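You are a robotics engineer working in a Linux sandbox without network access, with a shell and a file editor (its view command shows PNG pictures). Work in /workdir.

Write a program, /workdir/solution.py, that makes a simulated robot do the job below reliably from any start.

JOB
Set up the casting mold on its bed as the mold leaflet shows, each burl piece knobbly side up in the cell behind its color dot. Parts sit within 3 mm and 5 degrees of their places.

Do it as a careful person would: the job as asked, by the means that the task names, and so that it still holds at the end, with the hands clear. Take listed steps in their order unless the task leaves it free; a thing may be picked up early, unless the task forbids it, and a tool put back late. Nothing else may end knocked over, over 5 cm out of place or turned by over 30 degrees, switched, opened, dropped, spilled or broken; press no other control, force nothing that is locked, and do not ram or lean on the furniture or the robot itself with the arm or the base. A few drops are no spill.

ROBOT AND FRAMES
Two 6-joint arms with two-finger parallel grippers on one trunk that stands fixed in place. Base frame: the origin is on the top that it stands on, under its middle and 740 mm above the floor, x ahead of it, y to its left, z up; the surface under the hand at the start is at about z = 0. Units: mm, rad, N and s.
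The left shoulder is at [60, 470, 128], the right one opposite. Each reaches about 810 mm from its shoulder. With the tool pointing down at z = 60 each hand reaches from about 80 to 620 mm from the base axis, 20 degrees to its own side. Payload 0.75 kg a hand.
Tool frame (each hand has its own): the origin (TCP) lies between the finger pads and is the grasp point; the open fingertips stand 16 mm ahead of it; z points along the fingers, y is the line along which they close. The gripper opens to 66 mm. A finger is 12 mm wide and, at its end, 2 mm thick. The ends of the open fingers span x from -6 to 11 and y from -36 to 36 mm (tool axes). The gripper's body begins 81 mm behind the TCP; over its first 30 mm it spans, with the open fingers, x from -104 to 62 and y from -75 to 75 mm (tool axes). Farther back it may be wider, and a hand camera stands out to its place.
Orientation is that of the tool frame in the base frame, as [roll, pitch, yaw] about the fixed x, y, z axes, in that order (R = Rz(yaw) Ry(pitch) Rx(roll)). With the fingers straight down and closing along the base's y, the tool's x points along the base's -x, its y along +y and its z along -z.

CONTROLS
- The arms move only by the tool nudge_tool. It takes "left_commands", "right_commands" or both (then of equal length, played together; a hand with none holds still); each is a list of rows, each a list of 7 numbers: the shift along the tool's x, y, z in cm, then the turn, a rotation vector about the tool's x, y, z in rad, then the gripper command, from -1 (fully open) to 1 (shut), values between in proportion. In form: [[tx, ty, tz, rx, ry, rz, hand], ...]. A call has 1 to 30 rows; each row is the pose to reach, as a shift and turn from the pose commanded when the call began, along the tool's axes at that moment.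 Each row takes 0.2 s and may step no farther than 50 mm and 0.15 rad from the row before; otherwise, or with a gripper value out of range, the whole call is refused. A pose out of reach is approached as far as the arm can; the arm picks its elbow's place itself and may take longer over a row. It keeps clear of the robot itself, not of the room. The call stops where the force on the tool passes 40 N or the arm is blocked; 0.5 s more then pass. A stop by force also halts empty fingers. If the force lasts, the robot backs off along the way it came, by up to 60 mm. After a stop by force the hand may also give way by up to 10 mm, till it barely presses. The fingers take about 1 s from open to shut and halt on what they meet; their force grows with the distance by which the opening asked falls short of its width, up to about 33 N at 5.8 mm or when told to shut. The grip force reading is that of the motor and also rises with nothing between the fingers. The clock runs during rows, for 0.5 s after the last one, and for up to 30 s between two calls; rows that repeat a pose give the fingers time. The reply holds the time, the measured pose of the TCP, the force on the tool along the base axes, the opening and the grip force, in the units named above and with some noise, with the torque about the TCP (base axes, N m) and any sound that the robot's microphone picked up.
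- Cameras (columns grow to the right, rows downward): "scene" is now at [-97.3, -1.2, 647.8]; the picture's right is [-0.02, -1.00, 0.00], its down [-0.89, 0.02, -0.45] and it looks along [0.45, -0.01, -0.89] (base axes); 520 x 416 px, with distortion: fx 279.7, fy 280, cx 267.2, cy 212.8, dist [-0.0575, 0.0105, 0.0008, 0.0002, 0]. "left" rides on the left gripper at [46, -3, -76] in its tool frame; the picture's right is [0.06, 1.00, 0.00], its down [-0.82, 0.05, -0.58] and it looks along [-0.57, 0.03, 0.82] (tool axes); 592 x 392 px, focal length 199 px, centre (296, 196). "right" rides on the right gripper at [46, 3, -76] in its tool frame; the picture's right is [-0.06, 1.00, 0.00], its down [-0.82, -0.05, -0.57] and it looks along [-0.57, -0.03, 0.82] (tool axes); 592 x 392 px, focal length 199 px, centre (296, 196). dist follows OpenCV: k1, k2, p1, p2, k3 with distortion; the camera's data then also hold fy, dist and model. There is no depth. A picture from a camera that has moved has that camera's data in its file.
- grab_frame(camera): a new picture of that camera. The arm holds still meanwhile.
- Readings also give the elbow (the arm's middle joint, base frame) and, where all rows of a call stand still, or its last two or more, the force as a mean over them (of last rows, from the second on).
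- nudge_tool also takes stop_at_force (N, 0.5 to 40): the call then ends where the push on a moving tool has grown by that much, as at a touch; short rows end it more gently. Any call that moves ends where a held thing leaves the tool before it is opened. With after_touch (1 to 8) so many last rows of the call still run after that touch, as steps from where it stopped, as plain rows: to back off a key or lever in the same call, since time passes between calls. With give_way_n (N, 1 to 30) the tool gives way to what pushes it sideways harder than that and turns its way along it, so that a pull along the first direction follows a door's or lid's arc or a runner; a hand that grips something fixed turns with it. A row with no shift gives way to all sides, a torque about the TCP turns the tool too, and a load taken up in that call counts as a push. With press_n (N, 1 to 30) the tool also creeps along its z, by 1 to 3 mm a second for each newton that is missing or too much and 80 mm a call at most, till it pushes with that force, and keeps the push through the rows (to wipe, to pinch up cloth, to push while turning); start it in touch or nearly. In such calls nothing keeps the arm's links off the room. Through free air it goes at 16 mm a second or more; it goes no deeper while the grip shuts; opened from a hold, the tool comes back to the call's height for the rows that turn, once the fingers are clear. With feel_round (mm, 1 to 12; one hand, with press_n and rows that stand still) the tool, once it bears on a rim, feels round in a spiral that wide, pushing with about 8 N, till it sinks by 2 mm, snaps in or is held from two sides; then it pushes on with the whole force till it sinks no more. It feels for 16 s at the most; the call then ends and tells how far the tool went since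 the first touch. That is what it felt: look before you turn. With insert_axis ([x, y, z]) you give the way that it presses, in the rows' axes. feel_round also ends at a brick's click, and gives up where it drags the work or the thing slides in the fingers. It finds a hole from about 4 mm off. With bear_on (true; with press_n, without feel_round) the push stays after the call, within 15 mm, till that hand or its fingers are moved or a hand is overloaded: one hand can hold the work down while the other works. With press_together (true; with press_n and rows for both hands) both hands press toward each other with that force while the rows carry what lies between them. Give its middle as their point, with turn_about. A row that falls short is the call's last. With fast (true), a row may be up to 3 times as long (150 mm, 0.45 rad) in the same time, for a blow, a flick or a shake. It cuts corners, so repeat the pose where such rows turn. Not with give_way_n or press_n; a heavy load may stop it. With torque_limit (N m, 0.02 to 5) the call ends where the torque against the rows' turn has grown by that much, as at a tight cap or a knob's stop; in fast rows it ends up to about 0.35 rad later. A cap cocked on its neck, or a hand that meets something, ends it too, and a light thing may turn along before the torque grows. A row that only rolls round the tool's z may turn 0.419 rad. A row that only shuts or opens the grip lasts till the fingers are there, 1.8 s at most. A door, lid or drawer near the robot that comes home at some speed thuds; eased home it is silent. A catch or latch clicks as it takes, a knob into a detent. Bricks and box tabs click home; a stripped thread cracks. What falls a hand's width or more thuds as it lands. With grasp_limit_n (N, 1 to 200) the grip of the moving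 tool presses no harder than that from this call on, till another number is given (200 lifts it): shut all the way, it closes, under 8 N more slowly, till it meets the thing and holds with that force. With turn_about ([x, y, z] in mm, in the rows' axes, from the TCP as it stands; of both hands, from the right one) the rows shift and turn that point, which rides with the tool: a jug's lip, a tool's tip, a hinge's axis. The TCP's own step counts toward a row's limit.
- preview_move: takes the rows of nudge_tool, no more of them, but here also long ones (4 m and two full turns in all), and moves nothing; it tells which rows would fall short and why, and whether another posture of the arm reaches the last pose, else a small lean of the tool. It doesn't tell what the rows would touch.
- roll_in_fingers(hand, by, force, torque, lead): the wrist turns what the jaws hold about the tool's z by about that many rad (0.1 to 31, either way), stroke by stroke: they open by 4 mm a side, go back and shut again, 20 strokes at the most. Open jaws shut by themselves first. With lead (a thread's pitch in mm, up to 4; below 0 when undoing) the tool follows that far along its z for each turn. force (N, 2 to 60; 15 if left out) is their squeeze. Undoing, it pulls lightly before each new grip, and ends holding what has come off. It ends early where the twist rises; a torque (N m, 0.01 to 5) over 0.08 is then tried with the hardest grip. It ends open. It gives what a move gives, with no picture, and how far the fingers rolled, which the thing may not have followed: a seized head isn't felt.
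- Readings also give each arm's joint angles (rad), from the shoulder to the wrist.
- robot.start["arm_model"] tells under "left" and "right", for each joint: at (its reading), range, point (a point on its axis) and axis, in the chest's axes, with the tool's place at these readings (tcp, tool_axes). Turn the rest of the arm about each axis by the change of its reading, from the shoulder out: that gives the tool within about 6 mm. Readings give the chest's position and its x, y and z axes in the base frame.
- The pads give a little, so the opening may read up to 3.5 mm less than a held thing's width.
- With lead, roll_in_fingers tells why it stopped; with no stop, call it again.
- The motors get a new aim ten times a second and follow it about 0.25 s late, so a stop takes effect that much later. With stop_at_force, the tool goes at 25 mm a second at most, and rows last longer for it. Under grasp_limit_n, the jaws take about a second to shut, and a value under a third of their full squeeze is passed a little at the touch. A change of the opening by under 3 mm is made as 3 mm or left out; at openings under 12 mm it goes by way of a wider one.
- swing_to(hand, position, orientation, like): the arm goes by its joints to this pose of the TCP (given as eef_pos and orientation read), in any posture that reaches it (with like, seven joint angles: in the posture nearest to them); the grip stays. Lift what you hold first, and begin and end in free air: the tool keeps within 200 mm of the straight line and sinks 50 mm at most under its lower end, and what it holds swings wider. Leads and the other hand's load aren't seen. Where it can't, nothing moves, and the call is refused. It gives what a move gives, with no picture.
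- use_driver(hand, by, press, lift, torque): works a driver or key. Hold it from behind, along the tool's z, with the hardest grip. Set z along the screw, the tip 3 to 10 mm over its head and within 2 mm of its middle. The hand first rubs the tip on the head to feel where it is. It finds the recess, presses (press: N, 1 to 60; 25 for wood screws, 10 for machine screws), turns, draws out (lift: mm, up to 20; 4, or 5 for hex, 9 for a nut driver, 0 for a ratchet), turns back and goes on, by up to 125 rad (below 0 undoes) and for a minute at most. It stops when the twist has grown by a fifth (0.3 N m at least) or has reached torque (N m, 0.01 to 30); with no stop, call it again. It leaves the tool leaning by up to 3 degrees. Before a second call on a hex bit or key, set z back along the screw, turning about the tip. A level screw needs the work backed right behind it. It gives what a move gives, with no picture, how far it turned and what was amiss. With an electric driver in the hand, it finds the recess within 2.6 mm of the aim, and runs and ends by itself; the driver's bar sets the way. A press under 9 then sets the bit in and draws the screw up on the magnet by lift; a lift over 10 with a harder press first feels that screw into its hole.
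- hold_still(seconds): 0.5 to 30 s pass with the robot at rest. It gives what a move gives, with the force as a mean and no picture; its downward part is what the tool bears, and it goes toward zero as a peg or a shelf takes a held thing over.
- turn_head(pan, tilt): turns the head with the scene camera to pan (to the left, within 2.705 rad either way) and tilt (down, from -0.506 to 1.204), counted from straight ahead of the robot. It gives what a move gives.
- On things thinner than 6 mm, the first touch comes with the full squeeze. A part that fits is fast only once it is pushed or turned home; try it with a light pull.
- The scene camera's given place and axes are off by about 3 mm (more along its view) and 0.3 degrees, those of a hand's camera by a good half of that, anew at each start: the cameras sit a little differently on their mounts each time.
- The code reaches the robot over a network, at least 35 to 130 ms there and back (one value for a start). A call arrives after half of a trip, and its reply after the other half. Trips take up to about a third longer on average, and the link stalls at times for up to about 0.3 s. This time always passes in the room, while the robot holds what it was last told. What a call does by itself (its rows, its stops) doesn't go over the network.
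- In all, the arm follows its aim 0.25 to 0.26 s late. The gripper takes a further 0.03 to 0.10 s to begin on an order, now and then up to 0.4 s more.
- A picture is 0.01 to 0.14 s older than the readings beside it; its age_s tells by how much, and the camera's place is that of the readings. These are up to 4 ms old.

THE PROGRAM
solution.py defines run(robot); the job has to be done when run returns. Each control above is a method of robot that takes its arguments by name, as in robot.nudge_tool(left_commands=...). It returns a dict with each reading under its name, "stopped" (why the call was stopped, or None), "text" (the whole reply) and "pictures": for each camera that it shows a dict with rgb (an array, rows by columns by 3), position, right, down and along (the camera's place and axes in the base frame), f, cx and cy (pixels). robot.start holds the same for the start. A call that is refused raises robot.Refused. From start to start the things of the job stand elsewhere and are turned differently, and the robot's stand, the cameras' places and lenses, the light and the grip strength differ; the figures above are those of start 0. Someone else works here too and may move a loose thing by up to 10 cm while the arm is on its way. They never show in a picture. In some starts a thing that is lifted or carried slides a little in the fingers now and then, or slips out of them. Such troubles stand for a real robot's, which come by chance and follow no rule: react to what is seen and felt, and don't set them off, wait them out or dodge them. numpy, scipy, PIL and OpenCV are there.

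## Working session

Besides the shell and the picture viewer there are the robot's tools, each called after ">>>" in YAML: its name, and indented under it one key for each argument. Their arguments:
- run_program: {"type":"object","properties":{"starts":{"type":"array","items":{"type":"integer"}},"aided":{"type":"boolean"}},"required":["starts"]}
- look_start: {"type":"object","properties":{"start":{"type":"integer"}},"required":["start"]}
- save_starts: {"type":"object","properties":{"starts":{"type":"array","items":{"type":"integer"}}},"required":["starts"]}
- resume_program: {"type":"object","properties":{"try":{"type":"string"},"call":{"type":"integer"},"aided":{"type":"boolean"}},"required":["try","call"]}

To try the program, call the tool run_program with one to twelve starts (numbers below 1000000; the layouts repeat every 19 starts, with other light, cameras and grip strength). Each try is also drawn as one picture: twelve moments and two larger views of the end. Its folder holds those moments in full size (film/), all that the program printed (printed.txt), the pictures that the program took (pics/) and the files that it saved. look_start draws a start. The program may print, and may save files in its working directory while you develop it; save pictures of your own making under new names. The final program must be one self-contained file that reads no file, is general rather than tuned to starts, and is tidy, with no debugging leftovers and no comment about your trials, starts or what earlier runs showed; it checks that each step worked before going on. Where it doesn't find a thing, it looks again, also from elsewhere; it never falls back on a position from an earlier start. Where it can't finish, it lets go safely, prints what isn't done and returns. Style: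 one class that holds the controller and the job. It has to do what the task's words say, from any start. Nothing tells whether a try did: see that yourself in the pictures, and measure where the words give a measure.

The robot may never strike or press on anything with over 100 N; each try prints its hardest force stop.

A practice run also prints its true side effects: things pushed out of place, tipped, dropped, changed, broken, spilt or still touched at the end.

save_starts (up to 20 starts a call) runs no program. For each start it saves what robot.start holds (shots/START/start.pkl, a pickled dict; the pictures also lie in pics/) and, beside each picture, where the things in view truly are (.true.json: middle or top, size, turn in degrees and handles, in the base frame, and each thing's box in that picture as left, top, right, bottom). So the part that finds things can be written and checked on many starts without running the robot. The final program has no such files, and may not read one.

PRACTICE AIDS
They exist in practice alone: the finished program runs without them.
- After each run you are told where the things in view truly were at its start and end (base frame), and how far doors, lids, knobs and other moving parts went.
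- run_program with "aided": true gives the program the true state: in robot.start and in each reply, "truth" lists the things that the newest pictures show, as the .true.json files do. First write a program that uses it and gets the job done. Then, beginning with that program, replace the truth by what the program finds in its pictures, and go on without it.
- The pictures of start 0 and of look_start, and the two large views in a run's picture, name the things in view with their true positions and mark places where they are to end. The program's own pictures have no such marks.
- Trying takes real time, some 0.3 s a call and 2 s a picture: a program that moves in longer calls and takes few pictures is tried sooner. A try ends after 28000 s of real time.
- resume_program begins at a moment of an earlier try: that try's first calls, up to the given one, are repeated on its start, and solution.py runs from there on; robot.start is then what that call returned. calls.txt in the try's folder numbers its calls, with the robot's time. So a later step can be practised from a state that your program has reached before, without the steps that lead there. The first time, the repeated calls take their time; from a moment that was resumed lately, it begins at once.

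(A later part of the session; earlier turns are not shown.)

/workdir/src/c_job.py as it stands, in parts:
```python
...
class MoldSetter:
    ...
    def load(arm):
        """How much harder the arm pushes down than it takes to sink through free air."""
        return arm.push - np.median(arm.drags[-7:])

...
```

```bash
cd /workdir && cat hooks.py x_slip.py rj.py res.sh edit.py replay.py
```

```text
# ================================================================== DEV HOOKS
import sys as _sys, pickle as _pk, time as _tm, os as _os, traceback as _tb
np.set_printoptions(precision=2, suppress=True, linewidth=200)
_DEG = np.array([1, 1, 1, 57.3, 57.3, 57.3])
_f = None
def _log(*a):
    global _f
    if _f is None: _f = open('dbg.txt', 'w')
    print(*a, file=_f, flush=True)
class _Rec:
    def __init__(s, robot):
        s._r = robot; s.start = robot.start; s.Refused = robot.Refused; s.log = []; s.n = 0; s.truth = None; s.t = 0
    def __getattr__(s, name):
        def call(**kw):
            s.n += 1
            r = getattr(s._r, name)(**kw); s.log.append((name, kw, r)); s.truth = r.get('truth', s.truth); s.t = r.get('time', s.t)
            if r.get('stopped') or 'sound' in r.get('text', '').lower() or 'short' in r.get('text', '').lower(): _log(f'[{s.n}] TEXT', r['text'][:330].replace('\n', ' | '))
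            return r
        return call
def _overlay(view, bodies, name):
    im = cv2.resize(view.image[..., ::-1].clip(0, 255).astype(np.uint8), None, fx=2, fy=2, interpolation=cv2.INTER_CUBIC)
    for b in bodies:
        for u in visible_edges(view, [b], bodies).pixels:
            cv2.circle(im, tuple(((u + .5) * 32 - 8).astype(int)), 12, (0, 0, 255) if b.shape is not YOKE else (255, 255, 0), -1, cv2.LINE_AA, 4)
    cv2.drawContours(im, [c * 2 for c in cv2.findContours(np.uint8(view.clear < .5), cv2.RETR_LIST, cv2.CHAIN_APPROX_NONE)[0]], -1, (0, 160, 160), 1)
    _os.makedirs('dbg', exist_ok=True); cv2.imwrite(f'dbg/{name}.jpg', im, [cv2.IMWRITE_JPEG_QUALITY, 88])
_align = align
_last = []
def align(*a, **k):
    f = _align(*a, **k); _last.append(f); return f
class _Dev(MoldSetter):
    def p(s, *a): _log(f'[{s.robot.n} {s.robot.t:.0f}s]', *a)
    def survey(s, *a, **k):
        r = super().survey(*a, **k); _overlay(s.scene, s.bodies(), f'{s.robot.n:04d}_scene')
        s.p('survey', s.bed.pose[:2, 3], [(q.shape.kind, None if q.pose is None else (carry(q.pose, q.shape.middle).round().astype(int).tolist(), round(q.pose[2, 2]))) for q in s.parts if q.seat is None]); return r
    def look(s, arm, *a, **k):
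        s.view = None
        try: return super().look(arm, *a, **k)
        finally: _overlay(s.view, s.bodies(), f'{s.robot.n:04d}_{arm.name}')
    def calibrate(s, arm, view):
        s.view = view; ok = super().calibrate(arm, view); f = _last[-1]
        s.p('  cal', arm.name, bool(ok), f'{f.matched:.0f}/{f.expected}', f.twist * _DEG); return ok
    def measure_held(s, arm, view):
        h = arm.hold; n = len(_last)
        try: return super().measure_held(arm, view)
        finally: _overlay(view, s.bodies(), f'{s.robot.n:04d}_{arm.name}'); ch = offset(arm.hold, h) * _DEG; s.p('  held' if np.abs(ch).max() < 2 else '  SLID', arm.held.shape.kind, [f'{f.matched:.0f}/{f.expected}' for f in _last[n:]], 'change', ch[::2].round(1), s.true_err(arm.held))
    def identify(s, view, part, *a, **k):
        h = part.pose; n = len(_last); ok = super().identify(view, part, *a, **k)
        s.p('  ident', part.shape.kind, ok, len(_last) - n, [f'{f.matched:.0f}/{f.expected}' for f in sorted(_last[n:], key=lambda f: f.expected / 2 - f.matched)[:3]], offset(part.pose, h) * _DEG, 'z %.1f up' % part.pose[2, 3], part.pose[:3, 2] * 57.3)
        _overlay(view, s.bodies(), f'{s.robot.n:04d}_id'); return ok
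    def plan(s, *a, **k):
        t = _tm.process_time(); q = super().plan(*a, **k)
        s.p('plan', q.part.shape.kind, q.part.pose[:2, 3].round(), q.arm.name, q.seat.name if q.seat else 'FALLEN' if q.goal is None else q.goal[:2, 3], 'cost %.0f' % q.cost, 'lean %.0f' % np.degrees(np.arcsin(-q.grasp.tool[2, 0])), 'w', q.grasp.width, '%.1fs' % (_tm.process_time() - t)); return q
    def creep(s, arm, *tw, **k):
        twist = np.sum(tw, 0)
        try: super().creep(arm, *tw, **k)
        finally:
            e = offset(inverse(s.ref) @ arm.held.pose, np.eye(4)) * _DEG if arm.held and getattr(s, 'ref', None) is not None else offset(arm.tool, s.tgoal) * _DEG
            s.p('    creep', *('%.1f' % v for v in twist * _DEG), '->', *('%.1f' % v for v in e), 'load %.1f' % s.load(arm))
    def descend(s, arm, hold, goal, *a, **k):
        s.tgoal = goal @ inverse(hold); s.p('   descend', a, k); return super().descend(arm, hold, goal, *a, **k)
    def feel_in(s, arm, seat, nominal, *a):
        s.ref = s.aim(seat, nominal); r = super().feel_in(arm, seat, nominal, *a); s.p('FEEL', seat.name, a, r); return r
    def stand_down(s, arm, spot, *a): s.p('RELAY', spot[:2, 3]); s.ref = spot; super().stand_down(arm, spot, *a)
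    def let_go(s, arm, *a): s.tgoal = arm.tool; super().let_go(arm, *a)
    def withdraw(s, *a): s.p('withdraw'); super().withdraw(*a)
    def take(s, *a):
        super().take(*a); s.ref = None
    def tap_along(s, arm, *a):
        e = lambda: ' '.join('%.1f' % v for v in offset(inverse(s.ref) @ arm.held.pose, np.eye(4)) * _DEG)
        n = s.robot.n; e0 = e(); super().tap_along(arm, *a); s.p('  TAP', s.robot.n - n, 'calls', e0, '=>', e())
    def true_err(s, part):
        if not s.robot.truth or part is None: return ''
        mid = carry(part.pose, part.shape.middle)
        c = [t for t in s.robot.truth if part.shape.kind in t['name'] and 'holder' not in t['name'] and 'centre' in t]
        if not c: return ''
        t = min(c, key=lambda t: np.linalg.norm(np.array(t['centre']) - mid))
        return 'truth-est %s tilt %s (%.0f)' % ((np.array(t['centre']) - mid).round(1), t.get('tilt'), np.degrees(np.arccos(min(part.pose[2, 2], 1))))
    def aim(s, seat, nominal):
        s.ref = super().aim(seat, nominal); return s.ref
    def work(s):
        s.ref = None
        try: return super().work()
        except Trouble as t: s.p('RECOVER', t); raise
    def splay(s, view):
        r = super().splay(view); s.p('  SPLAY %.1f' % r, [f'{f.matched:.0f}/{f.expected}' for f in _last[-4:]]); return r
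    def meeting(s, giver, taker):
        t = _tm.process_time(); f, g = super().meeting(giver, taker); s.p('MEET', giver.name, f[:3, 3].round(), 'grasp', g.tool[:3, 3].round(), g.width, '%.1fs' % (_tm.process_time() - t)); s.ref = None; s.meet = 2; return f, g
    def fit_part(s, view, part, *a, **k):
        f = super().fit_part(view, part, *a, **k)
        if getattr(s, 'meet', 0):
            s.meet -= 1; s.p('  taker sees', f'{f.matched:.0f}/{f.expected}', f.twist * _DEG); _overlay(view, [Record(shape=part.shape, pose=f.pose)], f'{s.robot.n:04d}_meet')
        return f
    def grip(s, arm, part, frame, grasp):
        try: super().grip(arm, part, frame, grasp)
        finally: s.p('  grip', arm.name, arm.gap, 'of', grasp.width, (offset(arm.tool, frame @ grasp.tool) * _DEG).round(1))
    def is_seated(s, view, part, seat, *a, **k):
        ok = super().is_seated(view, part, seat, *a, **k)
        s.p('CHECKED' if part.seat else 'SEATED', seat.name, ok, [f'{f.matched:.0f}/{f.expected}' for f in _last[-2:]], '' if part.shape.kind != 'burl' else '%.2f' % hue_share(view, part, s.bodies()), min((offset(inverse(g) @ part.pose, np.eye(4)) * _DEG for g in alike(part.shape, seat.pose)), key=np.linalg.norm))
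        _overlay(view, s.bodies(), f'{s.robot.n:04d}_seat'); return ok
def run(robot):
    cv2.setNumThreads(1); r = _Rec(robot); job = _Dev(r)
    try: job.run()
    finally:
        _pk.dump((r.start, r.log), open('log.pkl', 'wb')); print('cpu %.0f calls %d' % (_tm.process_time(), r.n))
# test harness: lets go of some parts just after lifting them, or on the way
_KINDS = {'wall': [1], 'divider': [1, 3], 'burl': [2], 'yoke': [1]}
_N = {}
_take = _Dev.take
def _slip_take(s, arm, part, grasp):
    fresh = stands(part.pose)
    _take(s, arm, part, grasp)
    k = part.shape.kind; _N[k] = _N.get(k, 0) + fresh
    if fresh and _N[k] in _KINDS[k]:
        rng = np.random.default_rng(int(abs(arm.errors[0]) * 1e6) + s.robot.n)
        s.go(arm, shift(*rng.normal(size=2) * 5, -rng.uniform(0, 30)) @ arm.tool @ turn(x=rng.normal() * .1, y=rng.normal() * .1))
        arm.held = None; s.set_gap(arm, 66); s.robot.hold_still(seconds=1); part.pose = None
        raise Trouble('TEST DROP')
_Dev.take = _slip_take
"""rj.job(run, n): the run's own program replayed up to call n; returns (module, job)"""
import pickle, importlib.util
def job(run, upto):
    start, log = pickle.load(open(f'/workdir/runs/{run}/log.pkl', 'rb'))
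    spec = importlib.util.spec_from_file_location('old', f'/workdir/runs/{run}/solution.py'); m = importlib.util.module_from_spec(spec); spec.loader.exec_module(m)
    class End(BaseException): pass
    class Fake:
        class Refused(Exception): pass
        def __init__(s): s.start = start; s.n = 0; s.t = 0; s.truth = None
        def __getattr__(s, name):
            def call(**kw):
                if s.n >= upto or log[s.n][0] != name: raise End
                s.n += 1; return log[s.n - 1][2]
            return call
    m._log = m._overlay = lambda *a, **k: None
    j = m._Dev(Fake())
    try: j.run()
    except End: pass
    return m, j
#!/bin/bash
# usage: res.sh NNN : compact course of each start of a batch
for d in runs/$1_start*; do echo -n "${d#runs/}: "; grep -E "FEEL|SEATED|CHECKED|RECOVER|SLID|^\[[0-9]+\] TEXT|RELAY|MEET" $d/dbg.txt | awk '/FEEL/{printf "%s", ($NF=="True"?"+":"-")} /SEATED/{printf "%s%s%s ", substr($4,1,1),substr($5,1,1),(/True/?"":"!")} /CHECKED.*False/{printf "?"} /RECOVER/{printf "R%s] ",$1} /SLID/{printf "~"} /TEXT/{printf "T"} /RELAY/{printf "down "} /MEET/{printf "meet "} END{print ""}'; done
import re
class Src:
    def __init__(s, path): s.path = path; s.t = open(path).read()
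    def method(s, name, new):
        m = re.search(r'(    @staticmethod\n)?    def %s\(.*?(?=\n    (@staticmethod|def |# -----)|\n\ndef run)' % name, s.t, re.S)
        assert m, name
        body = new.strip('\n')
        s.t = s.t[:m.start()] + (body + '\n' if body else '') + s.t[m.end() + (0 if body else 1):]
    def func(s, name, new):
        m = re.search(r'^def %s\(.*?(?=\n\n\n|\Z)' % name, s.t, re.S | re.M)
        assert m, name
        s.t = s.t[:m.start()] + new.strip('\n') + s.t[m.end():]
    def sub(s, old, new):
        assert s.t.count(old) == 1, (s.t.count(old), old)
        s.t = s.t.replace(old, new)
    def save(s): open(s.path, 'w').write(s.t)
"""replay.py RUN : rerun that run's own solution.py on its log; dump cases (one per picture use) to tmp/cases_RUN.pkl"""
import sys, os, pickle, importlib.util, numpy as np, tempfile, copy
def cases(run):
    out = f'/workdir/tmp/cases_{run}.pkl'
    if os.path.exists(out): return pickle.load(open(out, 'rb'))
    start, log = pickle.load(open(f'/workdir/runs/{run}/log.pkl', 'rb'))
    spec = importlib.util.spec_from_file_location('old', f'/workdir/runs/{run}/solution.py'); m = importlib.util.module_from_spec(spec); spec.loader.exec_module(m)
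    class End(BaseException): pass
    class Fake:
        class Refused(Exception): pass
        def __init__(s): s.start = start; s.n = 0; s.t = 0; s.truth = None
        def __getattr__(s, name):
            def call(**kw):
                if s.n >= len(log) or log[s.n][0] != name: raise End
                s.n += 1; return log[s.n - 1][2]
            return call
    f = Fake(); res = []
    def snap(job, what, view, part, arm=None, **k):
        res.append(dict(what=what, n=f.n, picture=log[f.n - 1][2]['pictures'], camera=view.camera.copy(), clear=view.clear > .5, index=[i for i, p in enumerate(job.parts) if p is part][0],
            poses=[None if p.pose is None else p.pose.copy() for p in job.parts], bed=job.bed.pose, tool=arm and arm.tool.copy(), hold=arm and arm.hold.copy(), truth=log[f.n - 1][2].get('truth'), **k))
    m._log = m._overlay = lambda *a, **k: None
    class J(m._Dev):
        def measure_held(s, arm, view, *a, **k):
            snap(s, 'held', view, arm.held, arm); return super().measure_held(arm, view, *a, **k)
        def identify(s, view, part, *a, **k):
            snap(s, 'id', view, part); return super().identify(view, part, *a, **k)
        def look(s, arm, *a, **k):
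            v = super().look(arm, *a, **k); snap(s, 'look', v, s.parts[0], seated=[q.seat and q.seat.name for q in s.parts]); return v
        def is_seated(s, view, part, seat, *a, **k):
            snap(s, 'seat', view, part, seat=seat.pose); return super().is_seated(view, part, seat, *a, **k)
    try: J(f).run()
    except End: pass
    print(run, 'replayed', f.n, 'of', len(log)); pickle.dump(res, open(out, 'wb')); return res
def restore(M, c):
    """A job of module M in the state of a case: (job, view, part, arm)."""
    R = M.Record; job = M.MoldSetter.__new__(M.MoldSetter)
    job.bed = R(shape=M.BED, pose=c["bed"]); job.seats = job.make_seats(job.bed); job.leaflets = []
    job.parts = [R(shape=s, pose=p, guesses=[], seat=None) for s, p in zip([M.WALL] * 2 + [M.DIVIDER] * 4 + list(M.BURLS.values()) + [M.YOKE] * 2, c['poses'])]
    view = M.make_view(next(iter(c['picture'].values()))); view.camera = c['camera'].copy(); view.clear = np.float32(c['clear'])
    part = job.parts[c['index']]
    return job, view, part, R(held=part, tool=c['tool'], hold=c['hold'])
if __name__ == '__main__':
    for r in sys.argv[1:]: print(len(cases(r)))
```

```bash
cd /workdir && grep -v creep runs/025_start9/dbg.txt | head -90 | cut -c1-220
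```

```text
[4 8s] survey [313.38  50.76] [('wall', ([136, 93, 23], 1)), ('wall', ([330, 286, 23], 1)), ('divider', ([157, -58, 25], 1)), ('divider', ([175, -99, 25], 1)), ('divider', ([193, -139, 25], 1)), ('divider', ([211, -179, 
[7 19s]   cal right True 265/341 [-9.03  0.66  0.55  0.77 -1.02  2.24]
[10 23s]   cal right True 238/293 [ 1.97 -1.28 -1.47  0.11 -0.33  0.04]
[13 27s]   cal right True 279/286 [-0.55  0.62 -1.56  0.21 -0.01  0.01]
[16 30s]   cal right True 230/266 [-0.18  0.85 -0.35  0.07  0.03  0.04]
[19 35s]   cal right True 507/581 [ 0.04  0.02 -0.65 -0.02 -0.05  0.02]
[23 43s]   cal left True 272/439 [-1.12  3.62  6.41  1.97  0.9   0.38]
[26 48s]   cal left True 239/300 [ 0.48  3.56 -1.5   0.18 -0.31 -0.16]
[29 52s]   cal left True 289/301 [-1.92 -0.95  0.03 -0.04 -0.06 -0.03]
[32 55s]   cal left True 214/264 [-0.41 -1.8   0.   -0.12  0.07 -0.  ]
[35 59s]   cal left True 514/598 [-0.98 -0.17  0.44 -0.31 -0.16 -0.24]
[35 59s] plan wall [136.  93.] left near wall cost 6 lean 0 w 12.0 0.3s
[38 62s]   cal left True 370/402 [ 0.61  1.26 -0.04  0.12  0.02 -0.01]
[38 62s]   ident wall True 8 ['188/196', '182/190', '162/208'] [ 0.01  0.74 -0.05  0.06  0.01 -0.33] z -0.1 up [ 0.01 -0.06 57.3 ]
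[38 62s] plan wall [136.  94.] left near wall cost 6 lean 0 w 12.0 0.2s
[40 64s]   cal left True 358/395 [-0.02 -0.16 -0.01 -0.01 -0.01 -0.05]
[40 64s]   ident wall True 4 ['180/200', '172/192', '147/200'] [-0.2  -0.06  0.01  0.07 -0.07  0.01] z -0.0 up [-0.06 -0.14 57.3 ]
[42 68s]    descend (0,) {'stride': 4}
[54 87s]   grip left 11.2 of 12.0 [-0.1  0.5 -1.3 -0.1 -0.3 -0. ]
[59 95s] RECOVER TEST DROP
[63 102s] survey [313.38  50.76] [('wall', ([125, 87, 23], 1)), ('wall', ([330, 286, 23], 1)), ('divider', ([157, -58, 25], 1)), ('divider', ([175, -99, 25], 1)), ('divider', ([193, -139, 25], 1)), ('divider', ([211, -17
[63 102s] plan wall [125.  87.] left near wall cost 8 lean 0 w 12.0 0.3s
[66 113s]   cal left True 394/435 [ 0.08  0.32 -0.26  0.    0.05  0.03]
[66 113s]   ident wall True 8 ['175/193', '167/186', '161/209'] [-0.48  0.36 -0.08 -0.01 -0.   -0.21] z -0.1 up [-0.    0.01 57.3 ]
[66 113s] plan wall [125.  88.] left near wall cost 8 lean 0 w 12.0 0.2s
[68 115s]   cal left True 393/431 [ 0.11  0.03  0.04 -0.03 -0.04 -0.02]
[68 115s]   ident wall True 4 ['180/200', '174/194', '153/216'] [ 0.01  0.01 -0.06 -0.02  0.01 -0.07] z -0.1 up [ 0.    0.03 57.3 ]
[70 118s]    descend (0,) {'stride': 4}
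[81 136s]   grip left 11.2 of 12.0 [-0.3  0.8 -0.5  0.1  0.2  0. ]
[86 145s]   cal left True 176/189 [ 0.85  0.57 -0.16  0.03  0.08  0.01]
[86 145s]   held wall ['152/167', '153/168'] change [-0.3  0.1 -0.3] truth-est [-4.1 -1.  -0.1] tilt 9 (10)
[87 146s]    descend (12,) {}
[93 155s]   cal left True 157/167 [ 0.14  0.03 -0.29 -0.02  0.1  -0.01]
[93 155s]   held wall ['155/167', '155/167'] change [-0.1  0.1 -0. ] truth-est [-4.2 -0.6  0. ] tilt 10 (10)
[93 155s]    descend (1.5,) {'stride': 1.5}
[118 208s]   TAP 18 calls -1.5 2.0 6.6 9.9 0.3 -0.2 => -1.3 1.2 3.6 9.9 1.0 0.0
[123 217s] FEEL near wall (0, 0) True
[123 217s]    descend (2,) {'stride': 3}
[131 227s]   cal left True 209/213 [ 0.84  0.28 -0.33  0.01  0.08  0.02]
[131 227s] SEATED near wall True ['145/158', '154/160']  [ 0.48  0.86  0.06  0.23  0.16 -0.67]
[131 227s] plan wall [330. 286.] left far wall cost 10 lean 10 w 12.0 0.1s
[134 232s]   cal left False 128/256 [-1.13  0.4   0.2  -0.04 -0.03 -0.02]
[134 232s]   ident wall True 8 ['160/178', '151/171', '140/195'] [  3.41   1.21   0.01   0.02   0.08 179.86] z 0.0 up [ 0.01  0.05 57.3 ]
[134 232s] plan wall [333. 287.] left far wall cost 10 lean 10 w 12.0 0.1s
[138 241s]   cal left False 0/0 [0. 0. 0. 0. 0. 0.]
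[138 241s]   ident wall True 4 ['188/192', '183/188', '136/175'] [-2.07 -2.3  -0.04  0.   -0.03  0.02] z -0.0 up [-0.01  0.05 57.3 ]
[140 244s]    descend (0,) {'stride': 4}
[152 264s]   grip left 11.2 of 12.0 [-0.3  0.2 -1.7  0.   0.1  0.1]
[157 273s]   cal left False 53/141 [-1.02 -0.52  1.3   0.12  0.1   0.07]
[157 273s]   held wall ['155/168', '155/166'] change [-0.3  0.5 -0.2] truth-est [-4.5 -0.8 -0.1] tilt 10 (10)
[158 275s]    descend (12,) {}
[164 283s]   cal left False 52/113 [ 0.95  0.6   3.06 -0.14 -0.04 -0.03]
[164 283s]   held wall ['156/166', '156/166'] change [-0.1  0.1 -0.1] truth-est [-4.4 -1.1 -0.1] tilt 10 (10)
[164 283s] FEEL far wall (0, 0) False
[164 283s] withdraw
[167 286s]   cal left False 57/146 [-1.14 -0.14  1.35  0.15  0.12  0.07]
[167 286s]   held wall ['155/168', '155/168'] change [-0.  0. -0.] truth-est [-4.8 -1.4  0.1] tilt 9 (9)
[168 287s]    descend (12,) {}
[175 297s]   cal left False 50/114 [ 0.98 -0.37  3.36 -0.13 -0.03 -0.01]
[175 297s]   held wall ['156/166', '156/166'] change [ 0. -0.  0.] truth-est [-5.  -0.7 -0. ] tilt 10 (10)
[175 297s] FEEL far wall (0.4, 0) False
[175 297s] withdraw
[178 300s]   cal left False 56/145 [-1.07 -0.13  1.08  0.17  0.12  0.06]
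[178 300s]   held wall ['154/167', '154/167'] change [-0.  0. -0.] truth-est [-4.9 -1.5 -0. ] tilt 10 (10)
[180 302s]    descend (12,) {}
[188 314s]   cal left False 53/113 [ 1.    0.59  3.07 -0.13 -0.05 -0.03]
[188 314s]   held wall ['155/166', '155/166'] change [ 0. -0.  0.] truth-est [-4.8 -1.4  0.6] tilt 10 (10)
[188 314s] FEEL far wall (0, 0.9) False
[188 314s] withdraw
[191 316s]   cal left False 55/144 [-1.16 -0.33  1.29  0.15  0.14  0.07]
[191 316s]   held wall ['153/166', '153/166'] change [-0.  0. -0.] truth-est [-5.  -1.3 -0.5] tilt 9 (10)
[193 319s]    descend (12,) {}
[199 327s]   cal left False 49/114 [ 1.05  0.44  3.09 -0.13 -0.04 -0.05]
[199 327s]   held wall ['155/166', '154/166'] change [ 0. -0.  0.] truth-est [-4.8 -0.8  0.5] tilt 10 (10)
[199 327s] FEEL far wall (0, -0.9) False
[199 327s] withdraw
[202 330s]   cal left False 59/141 [ 0.95  0.61  3.12 -0.16 -0.07 -0.05]
[202 330s]   held wall ['154/168', '154/168'] change [-0.  0. -0.] truth-est [-4.6 -1.3 -0.2] tilt 9 (10)
[204 332s]    descend (12,) {}
[209 339s]   cal left False 51/116 [ 1.01  0.19  3.17 -0.14 -0.05 -0.02]
[209 339s]   held wall ['155/166', '155/166'] change [ 0. -0.  0.] truth-est [-4.5 -0.8  0.4] tilt 10 (10)
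[209 339s] FEEL far wall (0.8, 0) False
[209 339s] withdraw
[212 341s]   cal left False 57/139 [ 0.87  0.53  2.72 -0.15 -0.06 -0.06]
[212 341s]   held wall ['155/168', '155/168'] change [-0.  0. -0.] truth-est [-4.3 -0.5  0.5] tilt 10 (10)
[213 343s]    descend (12,) {}
[222 356s]   cal left False 49/114 [ 1.03  0.69  3.09 -0.15 -0.05 -0.04]
[222 356s]   held wall ['154/165', '154/165'] change [ 0. -0.  0.] truth-est [-5.  -1.3 -0.1] tilt 9 (10)
[222 356s] FEEL far wall (-0.3, 0) False
[222 356s] withdraw
```

```bash
cd /workdir && python - <<'E'
import pickle
start, log = pickle.load(open('runs/025_start9/log.pkl','rb'))
for n in (35,66,86,93,131,134,138,157,164,175):
    t = log[n-1][2].get('truth')
    print(n, log[n-1][0], [(x['name'], x.get('centre') or x.get('top'), x.get('turn'), x.get('tilt')) for x in (t or []) if 'bed' in x['name'] or 'wall' in x['name']])
E
ls runs/025_start9/dbg | head -30
```

```text
35 grab_frame [('slotted side wall', [132.0, 93.0, 23.0], None, 0), ('slotted side wall', [328.0, 287.0, 23.0], None, 0)]
66 grab_frame [('slotted side wall', [121.0, 87.0, 23.0], None, 0), ('slotted side wall', [328.0, 287.0, 23.0], None, 0)]
86 grab_frame [('slotted side wall', [267.0, 49.0, 69.0], None, 9), ('slotted side wall', [328.0, 287.0, 23.0], None, 0)]
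93 grab_frame [('slotted side wall', [265.0, 51.0, 49.0], None, 10), ('slotted side wall', [328.0, 287.0, 23.0], None, 0)]
131 grab_frame [('slotted side wall', [269.0, 50.0, 34.0], None, 2), ('slotted side wall', [328.0, 287.0, 23.0], None, 0)]
134 grab_frame [('slotted side wall', [269.0, 50.0, 34.0], None, 2), ('slotted side wall', [328.0, 287.0, 23.0], None, 0)]
138 grab_frame [('slotted side wall', [269.0, 50.0, 34.0], None, 2), ('slotted side wall', [328.0, 287.0, 23.0], None, 0)]
157 grab_frame [('slotted side wall', [269.0, 50.0, 34.0], None, 2), ('slotted side wall', [353.0, 50.0, 68.0], None, 10)]
164 grab_frame [('slotted side wall', [269.0, 50.0, 34.0], None, 2), ('slotted side wall', [352.0, 51.0, 48.0], None, 10)]
175 grab_frame [('slotted side wall', [269.0, 50.0, 34.0], None, 2), ('slotted side wall', [352.0, 52.0, 48.0], None, 10)]
0004_scene.jpg
0007_right.jpg
0010_right.jpg
0013_right.jpg
0016_right.jpg
0019_right.jpg
0023_left.jpg
0026_left.jpg
0029_left.jpg
0032_left.jpg
0035_left.jpg
0038_id.jpg
0038_left.jpg
0040_id.jpg
0040_left.jpg
0063_scene.jpg
0066_id.jpg
0066_left.jpg
0068_id.jpg
0068_left.jpg
0086_left.jpg
0093_left.jpg
0131_left.jpg
0131_seat.jpg
0134_id.jpg
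0134_left.jpg
0138_id.jpg
0138_left.jpg
0157_left.jpg
0164_left.jpg
```

```bash
cd /workdir && awk '/^\[93 /,/^\[134 /' runs/025_start9/dbg.txt | cut -c1-160
```

```text
[93 155s]   cal left True 157/167 [ 0.14  0.03 -0.29 -0.02  0.1  -0.01]
[93 155s]   held wall ['155/167', '155/167'] change [-0.1  0.1 -0. ] truth-est [-4.2 -0.6  0. ] tilt 10 (10)
[93 155s]    descend (1.5,) {'stride': 1.5}
[94 157s]     creep 0.3 0.5 -1.5 0.0 0.3 0.0 -> -1.6 1.8 15.3 10.0 0.6 -0.0 load -1.0
[95 158s]     creep 0.0 0.0 -1.5 0.0 0.0 0.0 -> -1.8 1.7 14.5 10.0 0.6 -0.0 load -1.7
[96 160s]     creep 0.0 0.0 -1.5 0.0 0.0 0.0 -> -1.3 1.9 14.1 10.0 0.4 -0.1 load -1.2
[97 162s]     creep 0.0 0.3 -1.5 0.0 0.0 0.0 -> -2.1 1.0 11.1 9.9 0.5 -0.1 load -0.7
[98 163s]     creep 0.5 -0.2 -1.5 0.0 0.0 0.0 -> -1.9 1.4 10.3 10.0 0.4 -0.2 load 1.0
[99 165s]     creep 0.3 0.0 -1.5 0.0 0.0 0.1 -> -1.4 1.5 8.6 9.9 0.4 -0.2 load 0.5
[100 167s]     creep 0.0 0.3 -1.4 0.0 0.0 0.1 -> -1.5 2.0 6.6 9.9 0.3 -0.2 load 0.4
[101 168s]     creep 0.0 0.0 -1.0 0.0 0.0 0.0 -> -1.6 2.2 5.8 9.9 0.3 -0.2 load 0.9
[102 170s]     creep 0.0 0.0 -1.0 0.0 0.0 0.0 -> -1.7 2.1 5.6 9.9 0.3 -0.2 load 5.0
[103 174s]     creep -1.0 -1.0 1.7 0.0 0.0 0.1 -> -2.4 1.6 5.8 9.9 0.6 0.3 load 0.8
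[104 175s]     creep 0.0 0.0 -1.0 0.0 0.0 0.0 -> -1.9 1.8 5.6 10.0 0.6 0.3 load 3.3
[105 179s]     creep -1.0 -1.0 1.1 -0.0 -0.0 -0.2 -> -2.5 1.0 5.9 10.0 0.8 0.4 load -0.2
[106 180s]     creep 0.0 0.0 -1.0 0.0 0.0 0.0 -> -2.0 1.1 5.8 10.0 0.7 0.4 load 0.7
[107 182s]     creep 0.0 0.0 -1.0 0.0 0.0 0.0 -> -1.9 1.3 5.5 10.1 0.7 0.4 load 4.8
[108 185s]     creep -1.0 -1.0 1.6 -0.0 -0.0 -0.2 -> -2.8 1.0 5.1 9.9 1.0 0.0 load -0.4
[109 187s]     creep 0.0 0.0 -1.0 0.0 0.0 0.0 -> -2.7 0.8 4.5 9.9 1.0 -0.0 load 2.5
[110 191s]     creep -1.0 -1.0 0.8 0.0 0.0 0.0 -> -2.7 0.7 4.1 9.8 1.3 0.1 load -0.6
[111 192s]     creep 0.0 0.0 -1.0 0.0 0.0 0.0 -> -2.6 0.7 4.0 9.8 1.3 0.1 load 1.4
[112 194s]     creep 0.0 0.0 -1.0 0.0 0.0 0.0 -> -2.1 1.1 3.9 9.8 1.2 -0.1 load 2.2
[113 196s]     creep 0.0 0.0 -1.0 0.0 0.0 0.0 -> -1.6 1.1 3.9 9.9 1.0 -0.0 load 4.1
[114 199s]     creep -1.0 -1.0 1.4 0.0 0.0 0.0 -> -1.5 1.1 3.7 9.9 1.1 0.1 load 2.5
[115 202s]     creep -1.0 -1.0 0.8 -0.0 -0.0 -0.0 -> -1.6 0.9 3.7 9.8 1.2 0.0 load 0.2
[116 204s]     creep 0.0 0.0 -1.0 0.0 0.0 0.0 -> -1.5 1.1 3.7 9.8 1.2 0.0 load 1.9
[117 206s]     creep 0.0 0.0 -1.0 0.0 0.0 0.0 -> -1.4 1.1 3.5 9.8 1.2 0.0 load 2.8
[118 208s]     creep 3.6 4.4 -0.0 0.0 0.0 0.0 -> -1.3 1.2 3.6 9.9 1.0 0.0 load 8.0
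[118 208s]   TAP 18 calls -1.5 2.0 6.6 9.9 0.3 -0.2 => -1.3 1.2 3.6 9.9 1.0 0.0
[119 210s]     creep -1.1 -1.1 0.0 -0.4 2.8 0.0 -> -0.7 1.2 3.2 7.5 0.1 -0.2 load -0.3
[120 212s]     creep -1.1 -0.7 -1.8 0.0 3.2 0.2 -> -0.8 1.4 3.2 4.7 0.2 -0.0 load 1.8
[121 214s]     creep -1.2 -0.8 -1.7 0.0 3.3 0.0 -> -0.5 1.2 2.8 1.3 -0.1 -0.0 load 4.5
[122 215s]     creep -1.0 -0.6 -0.8 0.0 0.9 0.0 -> -0.1 1.3 2.5 0.4 -0.1 0.1 load 5.4
[123 217s]     creep 0.0 0.0 -1.0 0.0 0.0 0.0 -> 0.2 1.3 2.5 0.3 -0.2 0.1 load 7.2
[123 217s] FEEL near wall (0, 0) True
[123 217s]    descend (2,) {'stride': 3}
[131 227s]   cal left True 209/213 [ 0.84  0.28 -0.33  0.01  0.08  0.02]
[131 227s] SEATED near wall True ['145/158', '154/160']  [ 0.48  0.86  0.06  0.23  0.16 -0.67]
[131 227s] plan wall [330. 286.] left far wall cost 10 lean 10 w 12.0 0.1s
[134 232s]   cal left False 128/256 [-1.13  0.4   0.2  -0.04 -0.03 -0.02]
```

View /workdir/runs/025_start9/dbg/0131_seat.jpg

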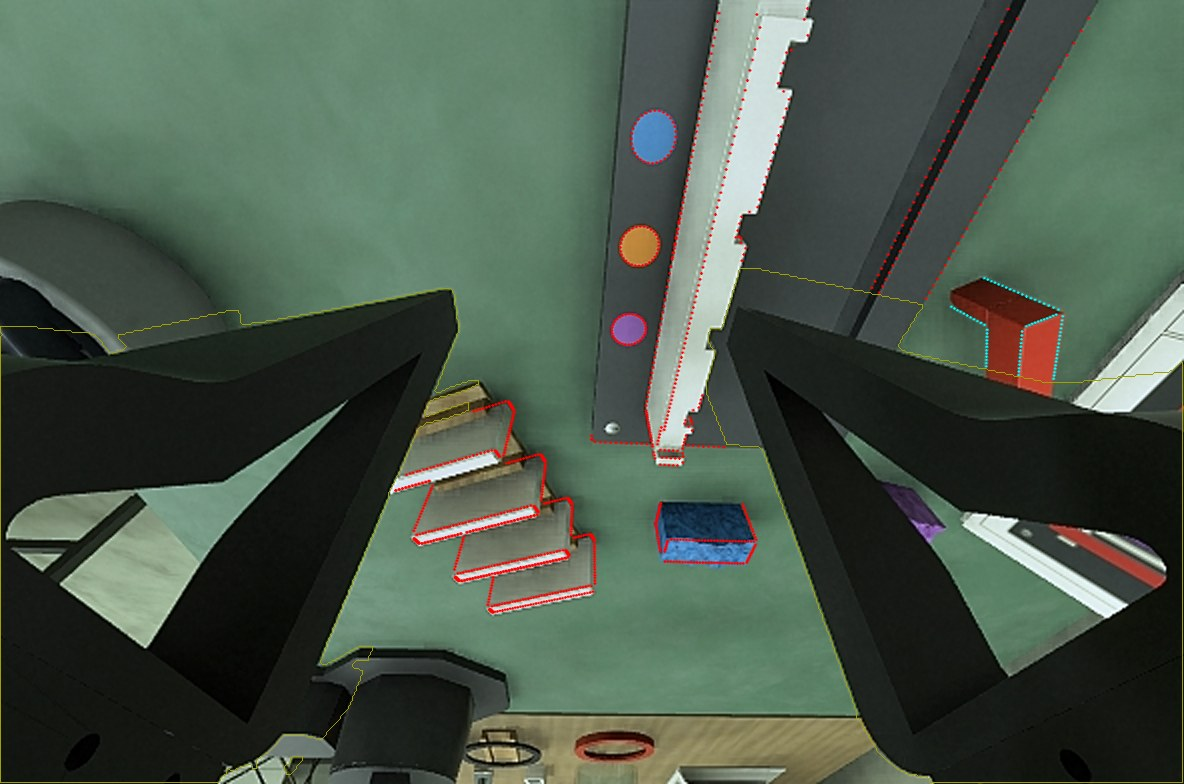

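```bash
cd /workdir && grep -E "RECOVER|CHECKED|SEATED|plan|grip|RELAY" runs/025_start9/dbg.txt | cut -c1-170 | sed -n 1,60p; cat t39.py
```

```text
[35 59s] plan wall [136.  93.] left near wall cost 6 lean 0 w 12.0 0.3s
[38 62s] plan wall [136.  94.] left near wall cost 6 lean 0 w 12.0 0.2s
[54 87s]   grip left 11.2 of 12.0 [-0.1  0.5 -1.3 -0.1 -0.3 -0. ]
[59 95s] RECOVER TEST DROP
[63 102s] plan wall [125.  87.] left near wall cost 8 lean 0 w 12.0 0.3s
[66 113s] plan wall [125.  88.] left near wall cost 8 lean 0 w 12.0 0.2s
[81 136s]   grip left 11.2 of 12.0 [-0.3  0.8 -0.5  0.1  0.2  0. ]
[131 227s] SEATED near wall True ['145/158', '154/160']  [ 0.48  0.86  0.06  0.23  0.16 -0.67]
[131 227s] plan wall [330. 286.] left far wall cost 10 lean 10 w 12.0 0.1s
[134 232s] plan wall [333. 287.] left far wall cost 10 lean 10 w 12.0 0.1s
[152 264s]   grip left 11.2 of 12.0 [-0.3  0.2 -1.7  0.   0.1  0.1]
[244 383s] RECOVER the far wall does not go in
[246 386s] RELAY [113.36 145.19]
[271 433s] CHECKED near wall True ['270/313', '288/310']  [-0.06  0.38  0.35 -0.09  0.03 -0.36]
[271 433s] plan wall [114. 145.] left far wall cost 10 lean 10 w 12.0 0.1s
[274 440s] plan wall [116. 145.] left far wall cost 10 lean 10 w 12.0 0.1s
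[292 471s]   grip left 11.2 of 12.0 [ 1.8  0.  -0.4 -0.3 -0.2  0. ]
[411 633s] SEATED far wall True ['170/181', '175/183']  [-0.36 -0.37 -0.2   0.06 -0.08 -0.02]
[411 633s] plan divider [ 211. -179.] right divider 4 cost 14 lean 10 w 8.0 0.2s
[415 642s] plan divider [ 210. -180.] right divider 4 cost 14 lean 10 w 8.0 0.2s
[429 663s]   grip right 6.8 of 8.0 [ 1.1 -0.2 -0.8  0.3 -0.3 -0.3]
[434 671s] RECOVER TEST DROP
[441 685s] CHECKED near wall True ['267/315', '295/313']  [-1.07  0.13  2.61  0.08  1.82 -0.08]
[441 685s] CHECKED far wall True ['130/134', '132/136']  [-0.9  -0.33 -0.04 -0.2   0.04 -0.08]
[441 685s] plan divider [175. -99.] right divider 4 cost 14 lean 10 w 8.0 0.2s
[446 700s] plan divider [174. -98.] right divider 4 cost 14 lean 10 w 8.0 0.2s
[460 720s]   grip right 6.8 of 8.0 [-0.2  0.5 -0.9  0.1  0.1  0.3]
[520 821s] SEATED divider 4 True ['77/86', '81/86']  [ 0.   -0.59 -0.03 -0.48 -0.01 -0.42]
[520 821s] plan divider [157. -59.] left divider 1 cost 15 lean 0 w 8.0 0.2s
[524 831s] plan divider [156. -59.] left divider 1 cost 16 lean 0 w 8.0 0.1s
[540 854s]   grip left 6.8 of 8.0 [-0.7  0.1 -1.1 -0.2 -0.4  0.2]
[545 863s] RECOVER TEST DROP
[552 879s] CHECKED near wall True ['285/303', '285/303']  [-0.1   0.3  -0.08  0.11  0.   -0.16]
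[552 879s] CHECKED far wall True ['132/137', '132/135']  [-0.86 -0.19 -0.05 -0.13  0.03 -0.25]
[552 879s] CHECKED divider 4 True ['49/54', '53/54']  [-0.01  0.08 -0.06  0.58  0.02 -0.27]
[552 879s] plan divider [ 212. -176.] right divider 3 cost 27 lean 10 w 8.0 0.1s
[556 887s] plan divider [ 206. -173.] right divider 3 cost 27 lean 10 w 8.0 0.1s
[570 908s]   grip right 6.8 of 8.0 [ 0.2  0.8  0.2  0.5  0.4 -0.4]
[636 1010s] SEATED divider 3 True ['86/89', '86/89']  [-0.    0.25 -0.03  0.39  0.01 -0.45]
[636 1010s] plan divider [ 193. -138.] right divider 2 cost 48 lean 30 w 8.0 0.1s
[639 1015s] plan divider [ 193. -138.] right divider 2 cost 48 lean 30 w 8.0 0.1s
[653 1035s]   grip right 6.8 of 8.0 [-0.1  0.9  0.   0.1 -0.2 -0.1]
[723 1152s] SEATED divider 2 True ['90/93', '91/93']  [-0.01  0.24 -0.06  0.54  0.02 -0.53]
[723 1152s] plan divider [175. -52.] right FALLEN cost 17 lean 0 w 39.0 0.0s
[726 1156s] plan divider [179. -88.] right FALLEN cost 4 lean 0 w 39.0 0.0s
[738 1172s]   grip right 38.8 of 39.0 [-0.8  0.  -0.3  0.   0.3  0.4]
[751 1192s]   grip left 6.8 of 8.0 [-0.6 -0.5 -0.8 -0.2 -0.1 -0.1]
[753 1196s] RELAY [130.88   0.82]
[770 1228s] plan divider [130.  -1.] left divider 1 cost 19 lean -12 w 8.0 0.1s
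[775 1239s] plan divider [129.  -1.] left divider 1 cost 21 lean -12 w 8.0 0.1s
[789 1260s]   grip left 6.8 of 8.0 [-0.2 -0.2 -1.   0.4  0.2  0.1]
[854 1371s] SEATED divider 1 True ['90/102', '89/102']  [ 0.58  0.37 -0.04  0.54 -0.   -0.  ]
[854 1371s] plan burl [ 321. -138.] right [166.5   -8.32] cost 43 lean 20 w 25.0 1.4s
[858 1380s] plan burl [ 320. -138.] right [166.5   -8.32] cost 43 lean 20 w 25.0 1.4s
[869 1397s]   grip right 23.8 of 25.0 [-0.5 -0.9 -1.1 -0.5 -0.4  0.2]
[871 1401s] RELAY [166.5   -8.32]
[887 1428s] plan burl [167.  -8.] left blue burl piece cost 24 lean 0 w 58.0 0.1s
[893 1443s] plan burl [167.  -9.] left blue burl piece cost 24 lean 0 w 58.0 0.1s
[904 1459s]   grip left 57.1 of 58.0 [ 0.3 -0.1 -1.  -0.1  0.   0.3]
[909 1467s] RECOVER TEST DROP
"""estimated height over the seat at the hardest push before each release"""
import glob,re,sys,numpy as np
R={}
for f in sorted(sum((glob.glob(f'runs/{p}*/dbg.txt') for p in sys.argv[1:]),[])):
    z=None;name=None
    for l in open(f):
        if 'FEEL' in l and l.strip().endswith('True'): name=l.split('FEEL')[1].split(); name=name[0] if name[0]=='divider' else name[1]; z=None
        elif name and 'creep' in l:
            a=[float(x) for x in l.split('creep')[1].split('->')[0].split()]; b=[float(x) for x in l.split('->')[1].split()[:6]]
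            if a[2]==-1 and a[0]==0: z=b[2]
        elif name and ('SEATED' in l or 'withdraw' in l):
            R.setdefault((name,'SEATED' in l),[]).append(z); name=None
for k,v in sorted(R.items()): print(k,len(v),sorted(x for x in v if x is not None))
```

```bash
cd /workdir && for d in runs/02[0-5]_start*; do awk -v d=$d '/creep/{last=$0} /SEATED (near|far) wall/{split(last,a,"->"); print d, $4, $6, a[2], "|", $0}' $d/dbg.txt | sed 's/\[[0-9]* [0-9]*s\] SEATED//' | cut -c6-190; done
```

```text
020_start0 near True  -1.3 -0.9 10.5 0.2 0.2 -0.1 load -6.0 |  near wall True 156/168 [ 0.59 -0.14 -0.07  0.18  0.12 -0.19]
020_start0 far True  1.2 0.5 16.9 0.4 0.2 -0.4 load -7.0 |  far wall True 177/194 [-0.96 -0.22 -0.24 -0.04  0.22 -0.08]
020_start12 near True  -4.0 1.7 7.9 1.3 0.7 -0.5 load -6.8 |  near wall True 109/148 [ 0.09 -0.28  0.69  0.11  0.14  0.04]
020_start12 far True  2.5 -1.2 19.8 -0.5 -0.4 0.1 load -6.1 |  far wall True 129/153 [ 0.9   0.47  1.94 -0.2  -0.28  0.12]
020_start13 near True  0.8 0.6 17.2 0.2 0.4 -0.1 load -7.8 |  near wall True 154/165 [ 0.02 -0.33  1.09  0.03  0.58  0.15]
020_start13 far True  -0.5 -0.3 19.2 0.1 0.1 0.1 load -6.5 |  far wall True 177/196 [-0.28  0.39  1.36 -0.38 -0.55  0.2 ]
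020_start14 near True  -2.7 -0.6 11.1 -0.1 0.7 -0.0 load -4.1 |  near wall True 135/154 [ 0.31 -0.46  0.2   0.23  0.12  0.18]
020_start14 far True  1.2 -1.8 19.9 -0.6 -0.4 -0.4 load -7.8 |  far wall True 156/171 [-0.57  0.13  0.66 -0.33  0.35 -0.05]
020_start15 near True  -0.1 0.7 16.2 -0.3 -0.1 0.1 load -4.6 |  near wall True 155/161 [ 0.67 -0.27 -0.37  0.2  -0.11 -0.07]
020_start15 far True  0.5 -0.2 16.7 0.2 -0.0 0.0 load -6.7 |  far wall True 180/195 [-1.01 -0.37 -0.57 -0.22  0.2  -0.04]
020_start16 near True  -1.4 0.8 12.0 0.6 1.1 0.1 load -8.5 |  near wall True 132/158 [-0.4  -0.3   1.78  0.69  0.84  0.19]
020_start16 far True  -0.1 2.0 16.1 0.2 -0.0 -0.2 load -7.4 |  far wall True 164/188 [-0.95 -0.5  -0.26  0.06  0.12 -0.01]
022_start10 near True  -3.1 1.6 9.6 0.9 0.5 -0.2 load -6.6 |  near wall True ['85/142', '86/142']  [ 0.47 -0.48  0.02  0.02 -0.08  0.21]
022_start10 far True  5.4 -5.3 16.3 -0.5 0.0 -0.6 load -6.8 |  far wall True ['189/201', '190/202']  [-0.47 -0.22  0.   -0.17 -0.04 -0.01]
022_start8 far True  0.5 0.2 16.9 0.3 -0.3 -0.1 load -6.7 |  far wall True ['131/160', '139/167']  [-0.46 -0.07  0.22 -0.18  0.12  0.05]
022_start8 near True  -0.9 -0.7 11.6 -0.8 0.4 0.0 load -6.5 |  near wall True ['130/163', '131/163']  [ 0.53 -0.14  0.04  0.04  0.02 -0.05]
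023_start17 near True  -0.8 -1.4 14.5 -0.9 0.5 0.0 load -7.9 |  near wall True ['142/155', '142/153']  [ 0.25 -0.18  0.08  0.06 -0.    0.02]
023_start17 far True  3.1 -0.0 19.8 0.2 -0.6 0.1 load -5.6 |  far wall True ['199/216', '198/215']  [-0.4  -0.13  0.17 -0.19  0.09 -0.04]
023_start18 near True  -2.7 -0.0 13.9 -0.1 0.6 -0.4 load -8.2 |  near wall True ['160/170', '159/169']  [ 0.62 -0.09 -0.    0.03  0.01 -0.16]
023_start18 far True  4.3 -0.9 19.1 -0.9 -1.0 0.0 load -5.3 |  far wall True ['162/180', '165/181']  [-0.48 -0.14 -0.01 -0.12  0.05  0.02]
023_start2 near True  -2.0 -0.4 13.5 0.3 0.3 -0.3 load -6.2 |  near wall True ['152/163', '153/163']  [ 0.24 -0.41  0.06  0.15  0.02  0.05]
023_start2 far True  2.4 0.2 16.5 -0.0 -0.8 -0.4 load -4.6 |  far wall True ['163/175', '163/175']  [-0.58 -0.09  0.13 -0.2   0.06  0.04]
023_start3 near True  -0.3 -1.5 17.3 -0.3 0.5 -0.0 load -7.8 |  near wall True ['141/154', '140/154']  [ 0.65 -0.33 -0.02  0.18 -0.06 -0.04]
023_start3 far True  2.8 -1.9 18.7 -0.7 -0.6 -0.4 load -7.0 |  far wall True ['165/178', '165/178']  [-0.56 -0.2   0.   -0.1  -0.02  0.04]
024_start19 near True  0.1 0.6 0.1 0.4 0.2 0.1 load 6.7 |  near wall True ['148/168', '149/166']  [ 0.25 -0.31  0.07  0.04  0.02 -0.06]
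024_start19 far True  -0.7 0.3 0.2 0.2 -0.2 -0.1 load 5.8 |  far wall True ['165/183', '162/179']  [-0.38 -0.02  0.02 -0.03 -0.02  0.1 ]
024_start22 near True  0.4 0.3 -0.9 0.1 0.3 0.0 load 6.8 |  near wall True ['153/158', '153/158']  [ 0.38 -0.42 -0.02  0.07  0.04  0.08]
024_start22 far True  -0.7 0.3 0.1 0.4 0.1 0.0 load 8.2 |  far wall True ['174/181', '174/181']  [-0.43 -0.21 -0.05 -0.31  0.01  0.08]
024_start25 near True  0.3 0.5 -1.0 0.5 0.3 -0.2 load 5.0 |  near wall True ['145/153', '146/153']  [ 0.39 -0.38 -0.01  0.09  0.02  0.04]
024_start25 far True  -0.7 0.9 -0.5 0.0 -0.3 -0.0 load 5.8 |  far wall True ['213/223', '214/224']  [-0.46 -0.08 -0.01 -0.18 -0.01 -0.  ]
024_start28 near True  0.4 -0.0 0.2 0.2 0.0 -0.1 load 5.6 |  near wall True ['124/164', '124/163']  [ 0.47 -0.25  0.12  0.01 -0.05 -0.08]
024_start28 far True  -0.5 0.1 0.3 0.5 0.1 -0.1 load 5.4 |  far wall True ['165/187', '166/187']  [-0.73 -0.1   0.03  0.02  0.12  0.02]
024_start32 near True  0.6 0.1 -0.5 0.3 0.0 -0.2 load 5.7 |  near wall True ['153/167', '155/168']  [ 0.37 -0.51 -0.    0.03  0.01  0.01]
024_start32 far True  -0.7 0.9 0.0 0.6 -0.1 0.0 load 5.5 |  far wall True ['187/202', '187/201']  [-0.33 -0.04  0.06 -0.08  0.    0.06]
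024_start33 near True  1.3 -0.0 -0.8 0.5 -0.3 -0.0 load 5.9 |  near wall True ['138/145', '138/144']  [ 0.43 -0.57 -0.    0.2   0.05  0.  ]
024_start33 far True  -0.3 0.7 0.1 -0.1 -0.5 0.3 load 8.6 |  far wall True ['154/160', '155/161']  [-0.53  0.26  0.01 -0.22  0.    0.25]
025_start16 near True  0.4 0.3 -0.1 0.4 0.1 -0.0 load 7.4 |  near wall True ['149/167', '151/166']  [ 0.4   0.2   0.15  0.12 -0.03 -0.02]
025_start16 far True  -0.7 -0.1 0.8 0.4 -0.1 -0.0 load 5.1 |  far wall True ['171/197', '170/196']  [-0.27 -0.1   0.15 -0.1   0.04 -0.03]
025_start32 near True  0.6 0.4 -0.5 0.5 0.1 -0.0 load 6.4 |  near wall True ['151/162', '151/162']  [ 0.31 -0.27  0.02  0.05  0.    0.06]
025_start32 far True  -0.5 0.5 -0.1 0.2 -0.1 0.0 load 5.7 |  far wall True ['184/201', '184/201']  [-0.47 -0.08  0.02 -0.13  0.02  0.07]
025_start5 far True  -0.9 -0.1 0.1 0.1 -0.0 -0.1 load 5.4 |  far wall True ['141/177', '142/177']  [-0.61 -0.05  0.16 -0.15  0.09 -0.04]
025_start5 near True  0.4 0.3 -0.4 0.2 0.1 -0.2 load 5.5 |  near wall True ['120/158', '119/157']  [ 0.42 -0.06 -0.04 -0.02 -0.01  0.03]
025_start9 near True  0.2 1.3 2.5 0.3 -0.2 0.1 load 7.2 |  near wall True ['145/158', '154/160']  [ 0.48  0.86  0.06  0.23  0.16 -0.67]
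025_start9 far True  0.1 0.1 -3.6 0.5 -0.3 0.1 load 9.3 |  far wall True ['170/181', '175/183']  [-0.36 -0.37 -0.2   0.06 -0.08 -0.02]
```

```bash
cd /workdir && python t39.py 022 023 024 025; cat t33.py; ls tmp/cases_* | tr '\n' ' '; nproc
```

```text
('divider', False) 7 [1.8, 1.9, 1.9, 2.0, 2.1, 2.1]
('divider', True) 61 [-1.1, -0.3, -0.3, -0.2, -0.2, -0.2, -0.2, -0.1, -0.1, -0.0, -0.0, 0.0, 0.0, -0.0, -0.0, 0.1, 0.1, 0.2, 0.2, 0.2, 0.2, 0.2, 0.3, 0.3, 0.3, 0.3, 0.3, 0.3, 0.3, 0.4, 0.4, 0.5, 0.5, 0.5, 0.5, 0.5, 0.6, 0.7, 0.7, 0.7, 0.7, 0.7, 0.8, 0.8, 0.9, 0.9, 0.9, 0.9, 1.0, 1.0, 1.0, 1.1, 1.1, 1.2, 1.4, 1.4, 1.4, 1.4, 1.6, 1.6, 2.6]
('wall', True) 32 [-1.0, -0.9, -0.9, -0.8, -0.5, -0.3, -0.3, -0.2, -0.2, 0.1, 0.1, 0.2, 0.2, 0.4, 0.8]
('yoke', True) 25 [-0.4, -0.2, -0.0, 0.3, 0.3, 0.4, 0.9, 0.9, 1.1, 1.2, 1.3, 1.5]
"""seat checks and splay on the recorded seat pictures; splay on pictures with a held divider"""
import sys, glob, pickle, numpy as np, cv2, mold as M, replay
from mold import *
cv2.setNumThreads(1); np.set_printoptions(precision=1,suppress=True)
n=0; sp=[]
for f in sorted(glob.glob('tmp/cases_01[78]*.pkl')+glob.glob('tmp/cases_020*.pkl'))[int(sys.argv[1])::2]:
    for c in pickle.load(open(f,'rb')):
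        if c['what'] not in('seat','held'): continue
        job,view,part,arm=replay.restore(M,c)
        if part.shape is DIVIDER:
            for seat in job.seats[:2]: seat.part=min(job.parts[:2],key=lambda p:np.linalg.norm(p.pose[:3,3]-seat.pose[:3,3]))
            s=job.splay(view); sp.append(s)
            if abs(s)>1: print(f[10:-4],c['n'],c['what'],'splay %.1f'%s)
        if c['what']=='seat':
            seat=min([q for q in job.seats if q.shape is part.shape],key=lambda q:np.linalg.norm(q.pose[:3,3]-c['seat'][:3,3]))
            fits=[]; fp=job.fit_part; job.fit_part=lambda *a,**k:(fits.append(fp(*a,**k)),fits[-1])[1]
            n+=1
            if not job.is_seated(view,part,seat): print(f[10:-4],c['n'],seat.name,'NOT',[(f'{q.matched:.0f}/{q.expected}',q.twist*(1,1,1,57,57,57)) for q in fits])
print(n,len(sp))
tmp/cases_010_start1.pkl tmp/cases_010_start4.pkl tmp/cases_012_start4.pkl tmp/cases_013_start4.pkl tmp/cases_014_start4.pkl tmp/cases_015_start4.pkl tmp/cases_017_start1.pkl tmp/cases_017_start4.pkl tmp/cases_017_start5.pkl tmp/cases_017_start7.pkl tmp/cases_018_start10.pkl tmp/cases_018_start11.pkl tmp/cases_018_start8.pkl tmp/cases_018_start9.pkl tmp/cases_020_start0.pkl tmp/cases_020_start12.pkl tmp/cases_020_start13.pkl tmp/cases_020_start14.pkl tmp/cases_020_start15.pkl tmp/cases_020_start16.pkl tmp/cases_023_start17.pkl tmp/cases_023_start18.pkl tmp/cases_023_start2.pkl tmp/cases_023_start3.pkl tmp/cases_024_start25.pkl 2
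```

```bash
cd /workdir && export OPENBLAS_NUM_THREADS=1 && (timeout 560 python replay.py 025_start9 024_start19 024_start22 2>&1 | tail -3 &  timeout 560 python replay.py 025_start16 024_start28 024_start33 2>&1 | tail -3; wait)
```

```text
The mold is set up.
024_start33 replayed 995 of 995
158
The mold is set up.
024_start22 replayed 959 of 959
158
```

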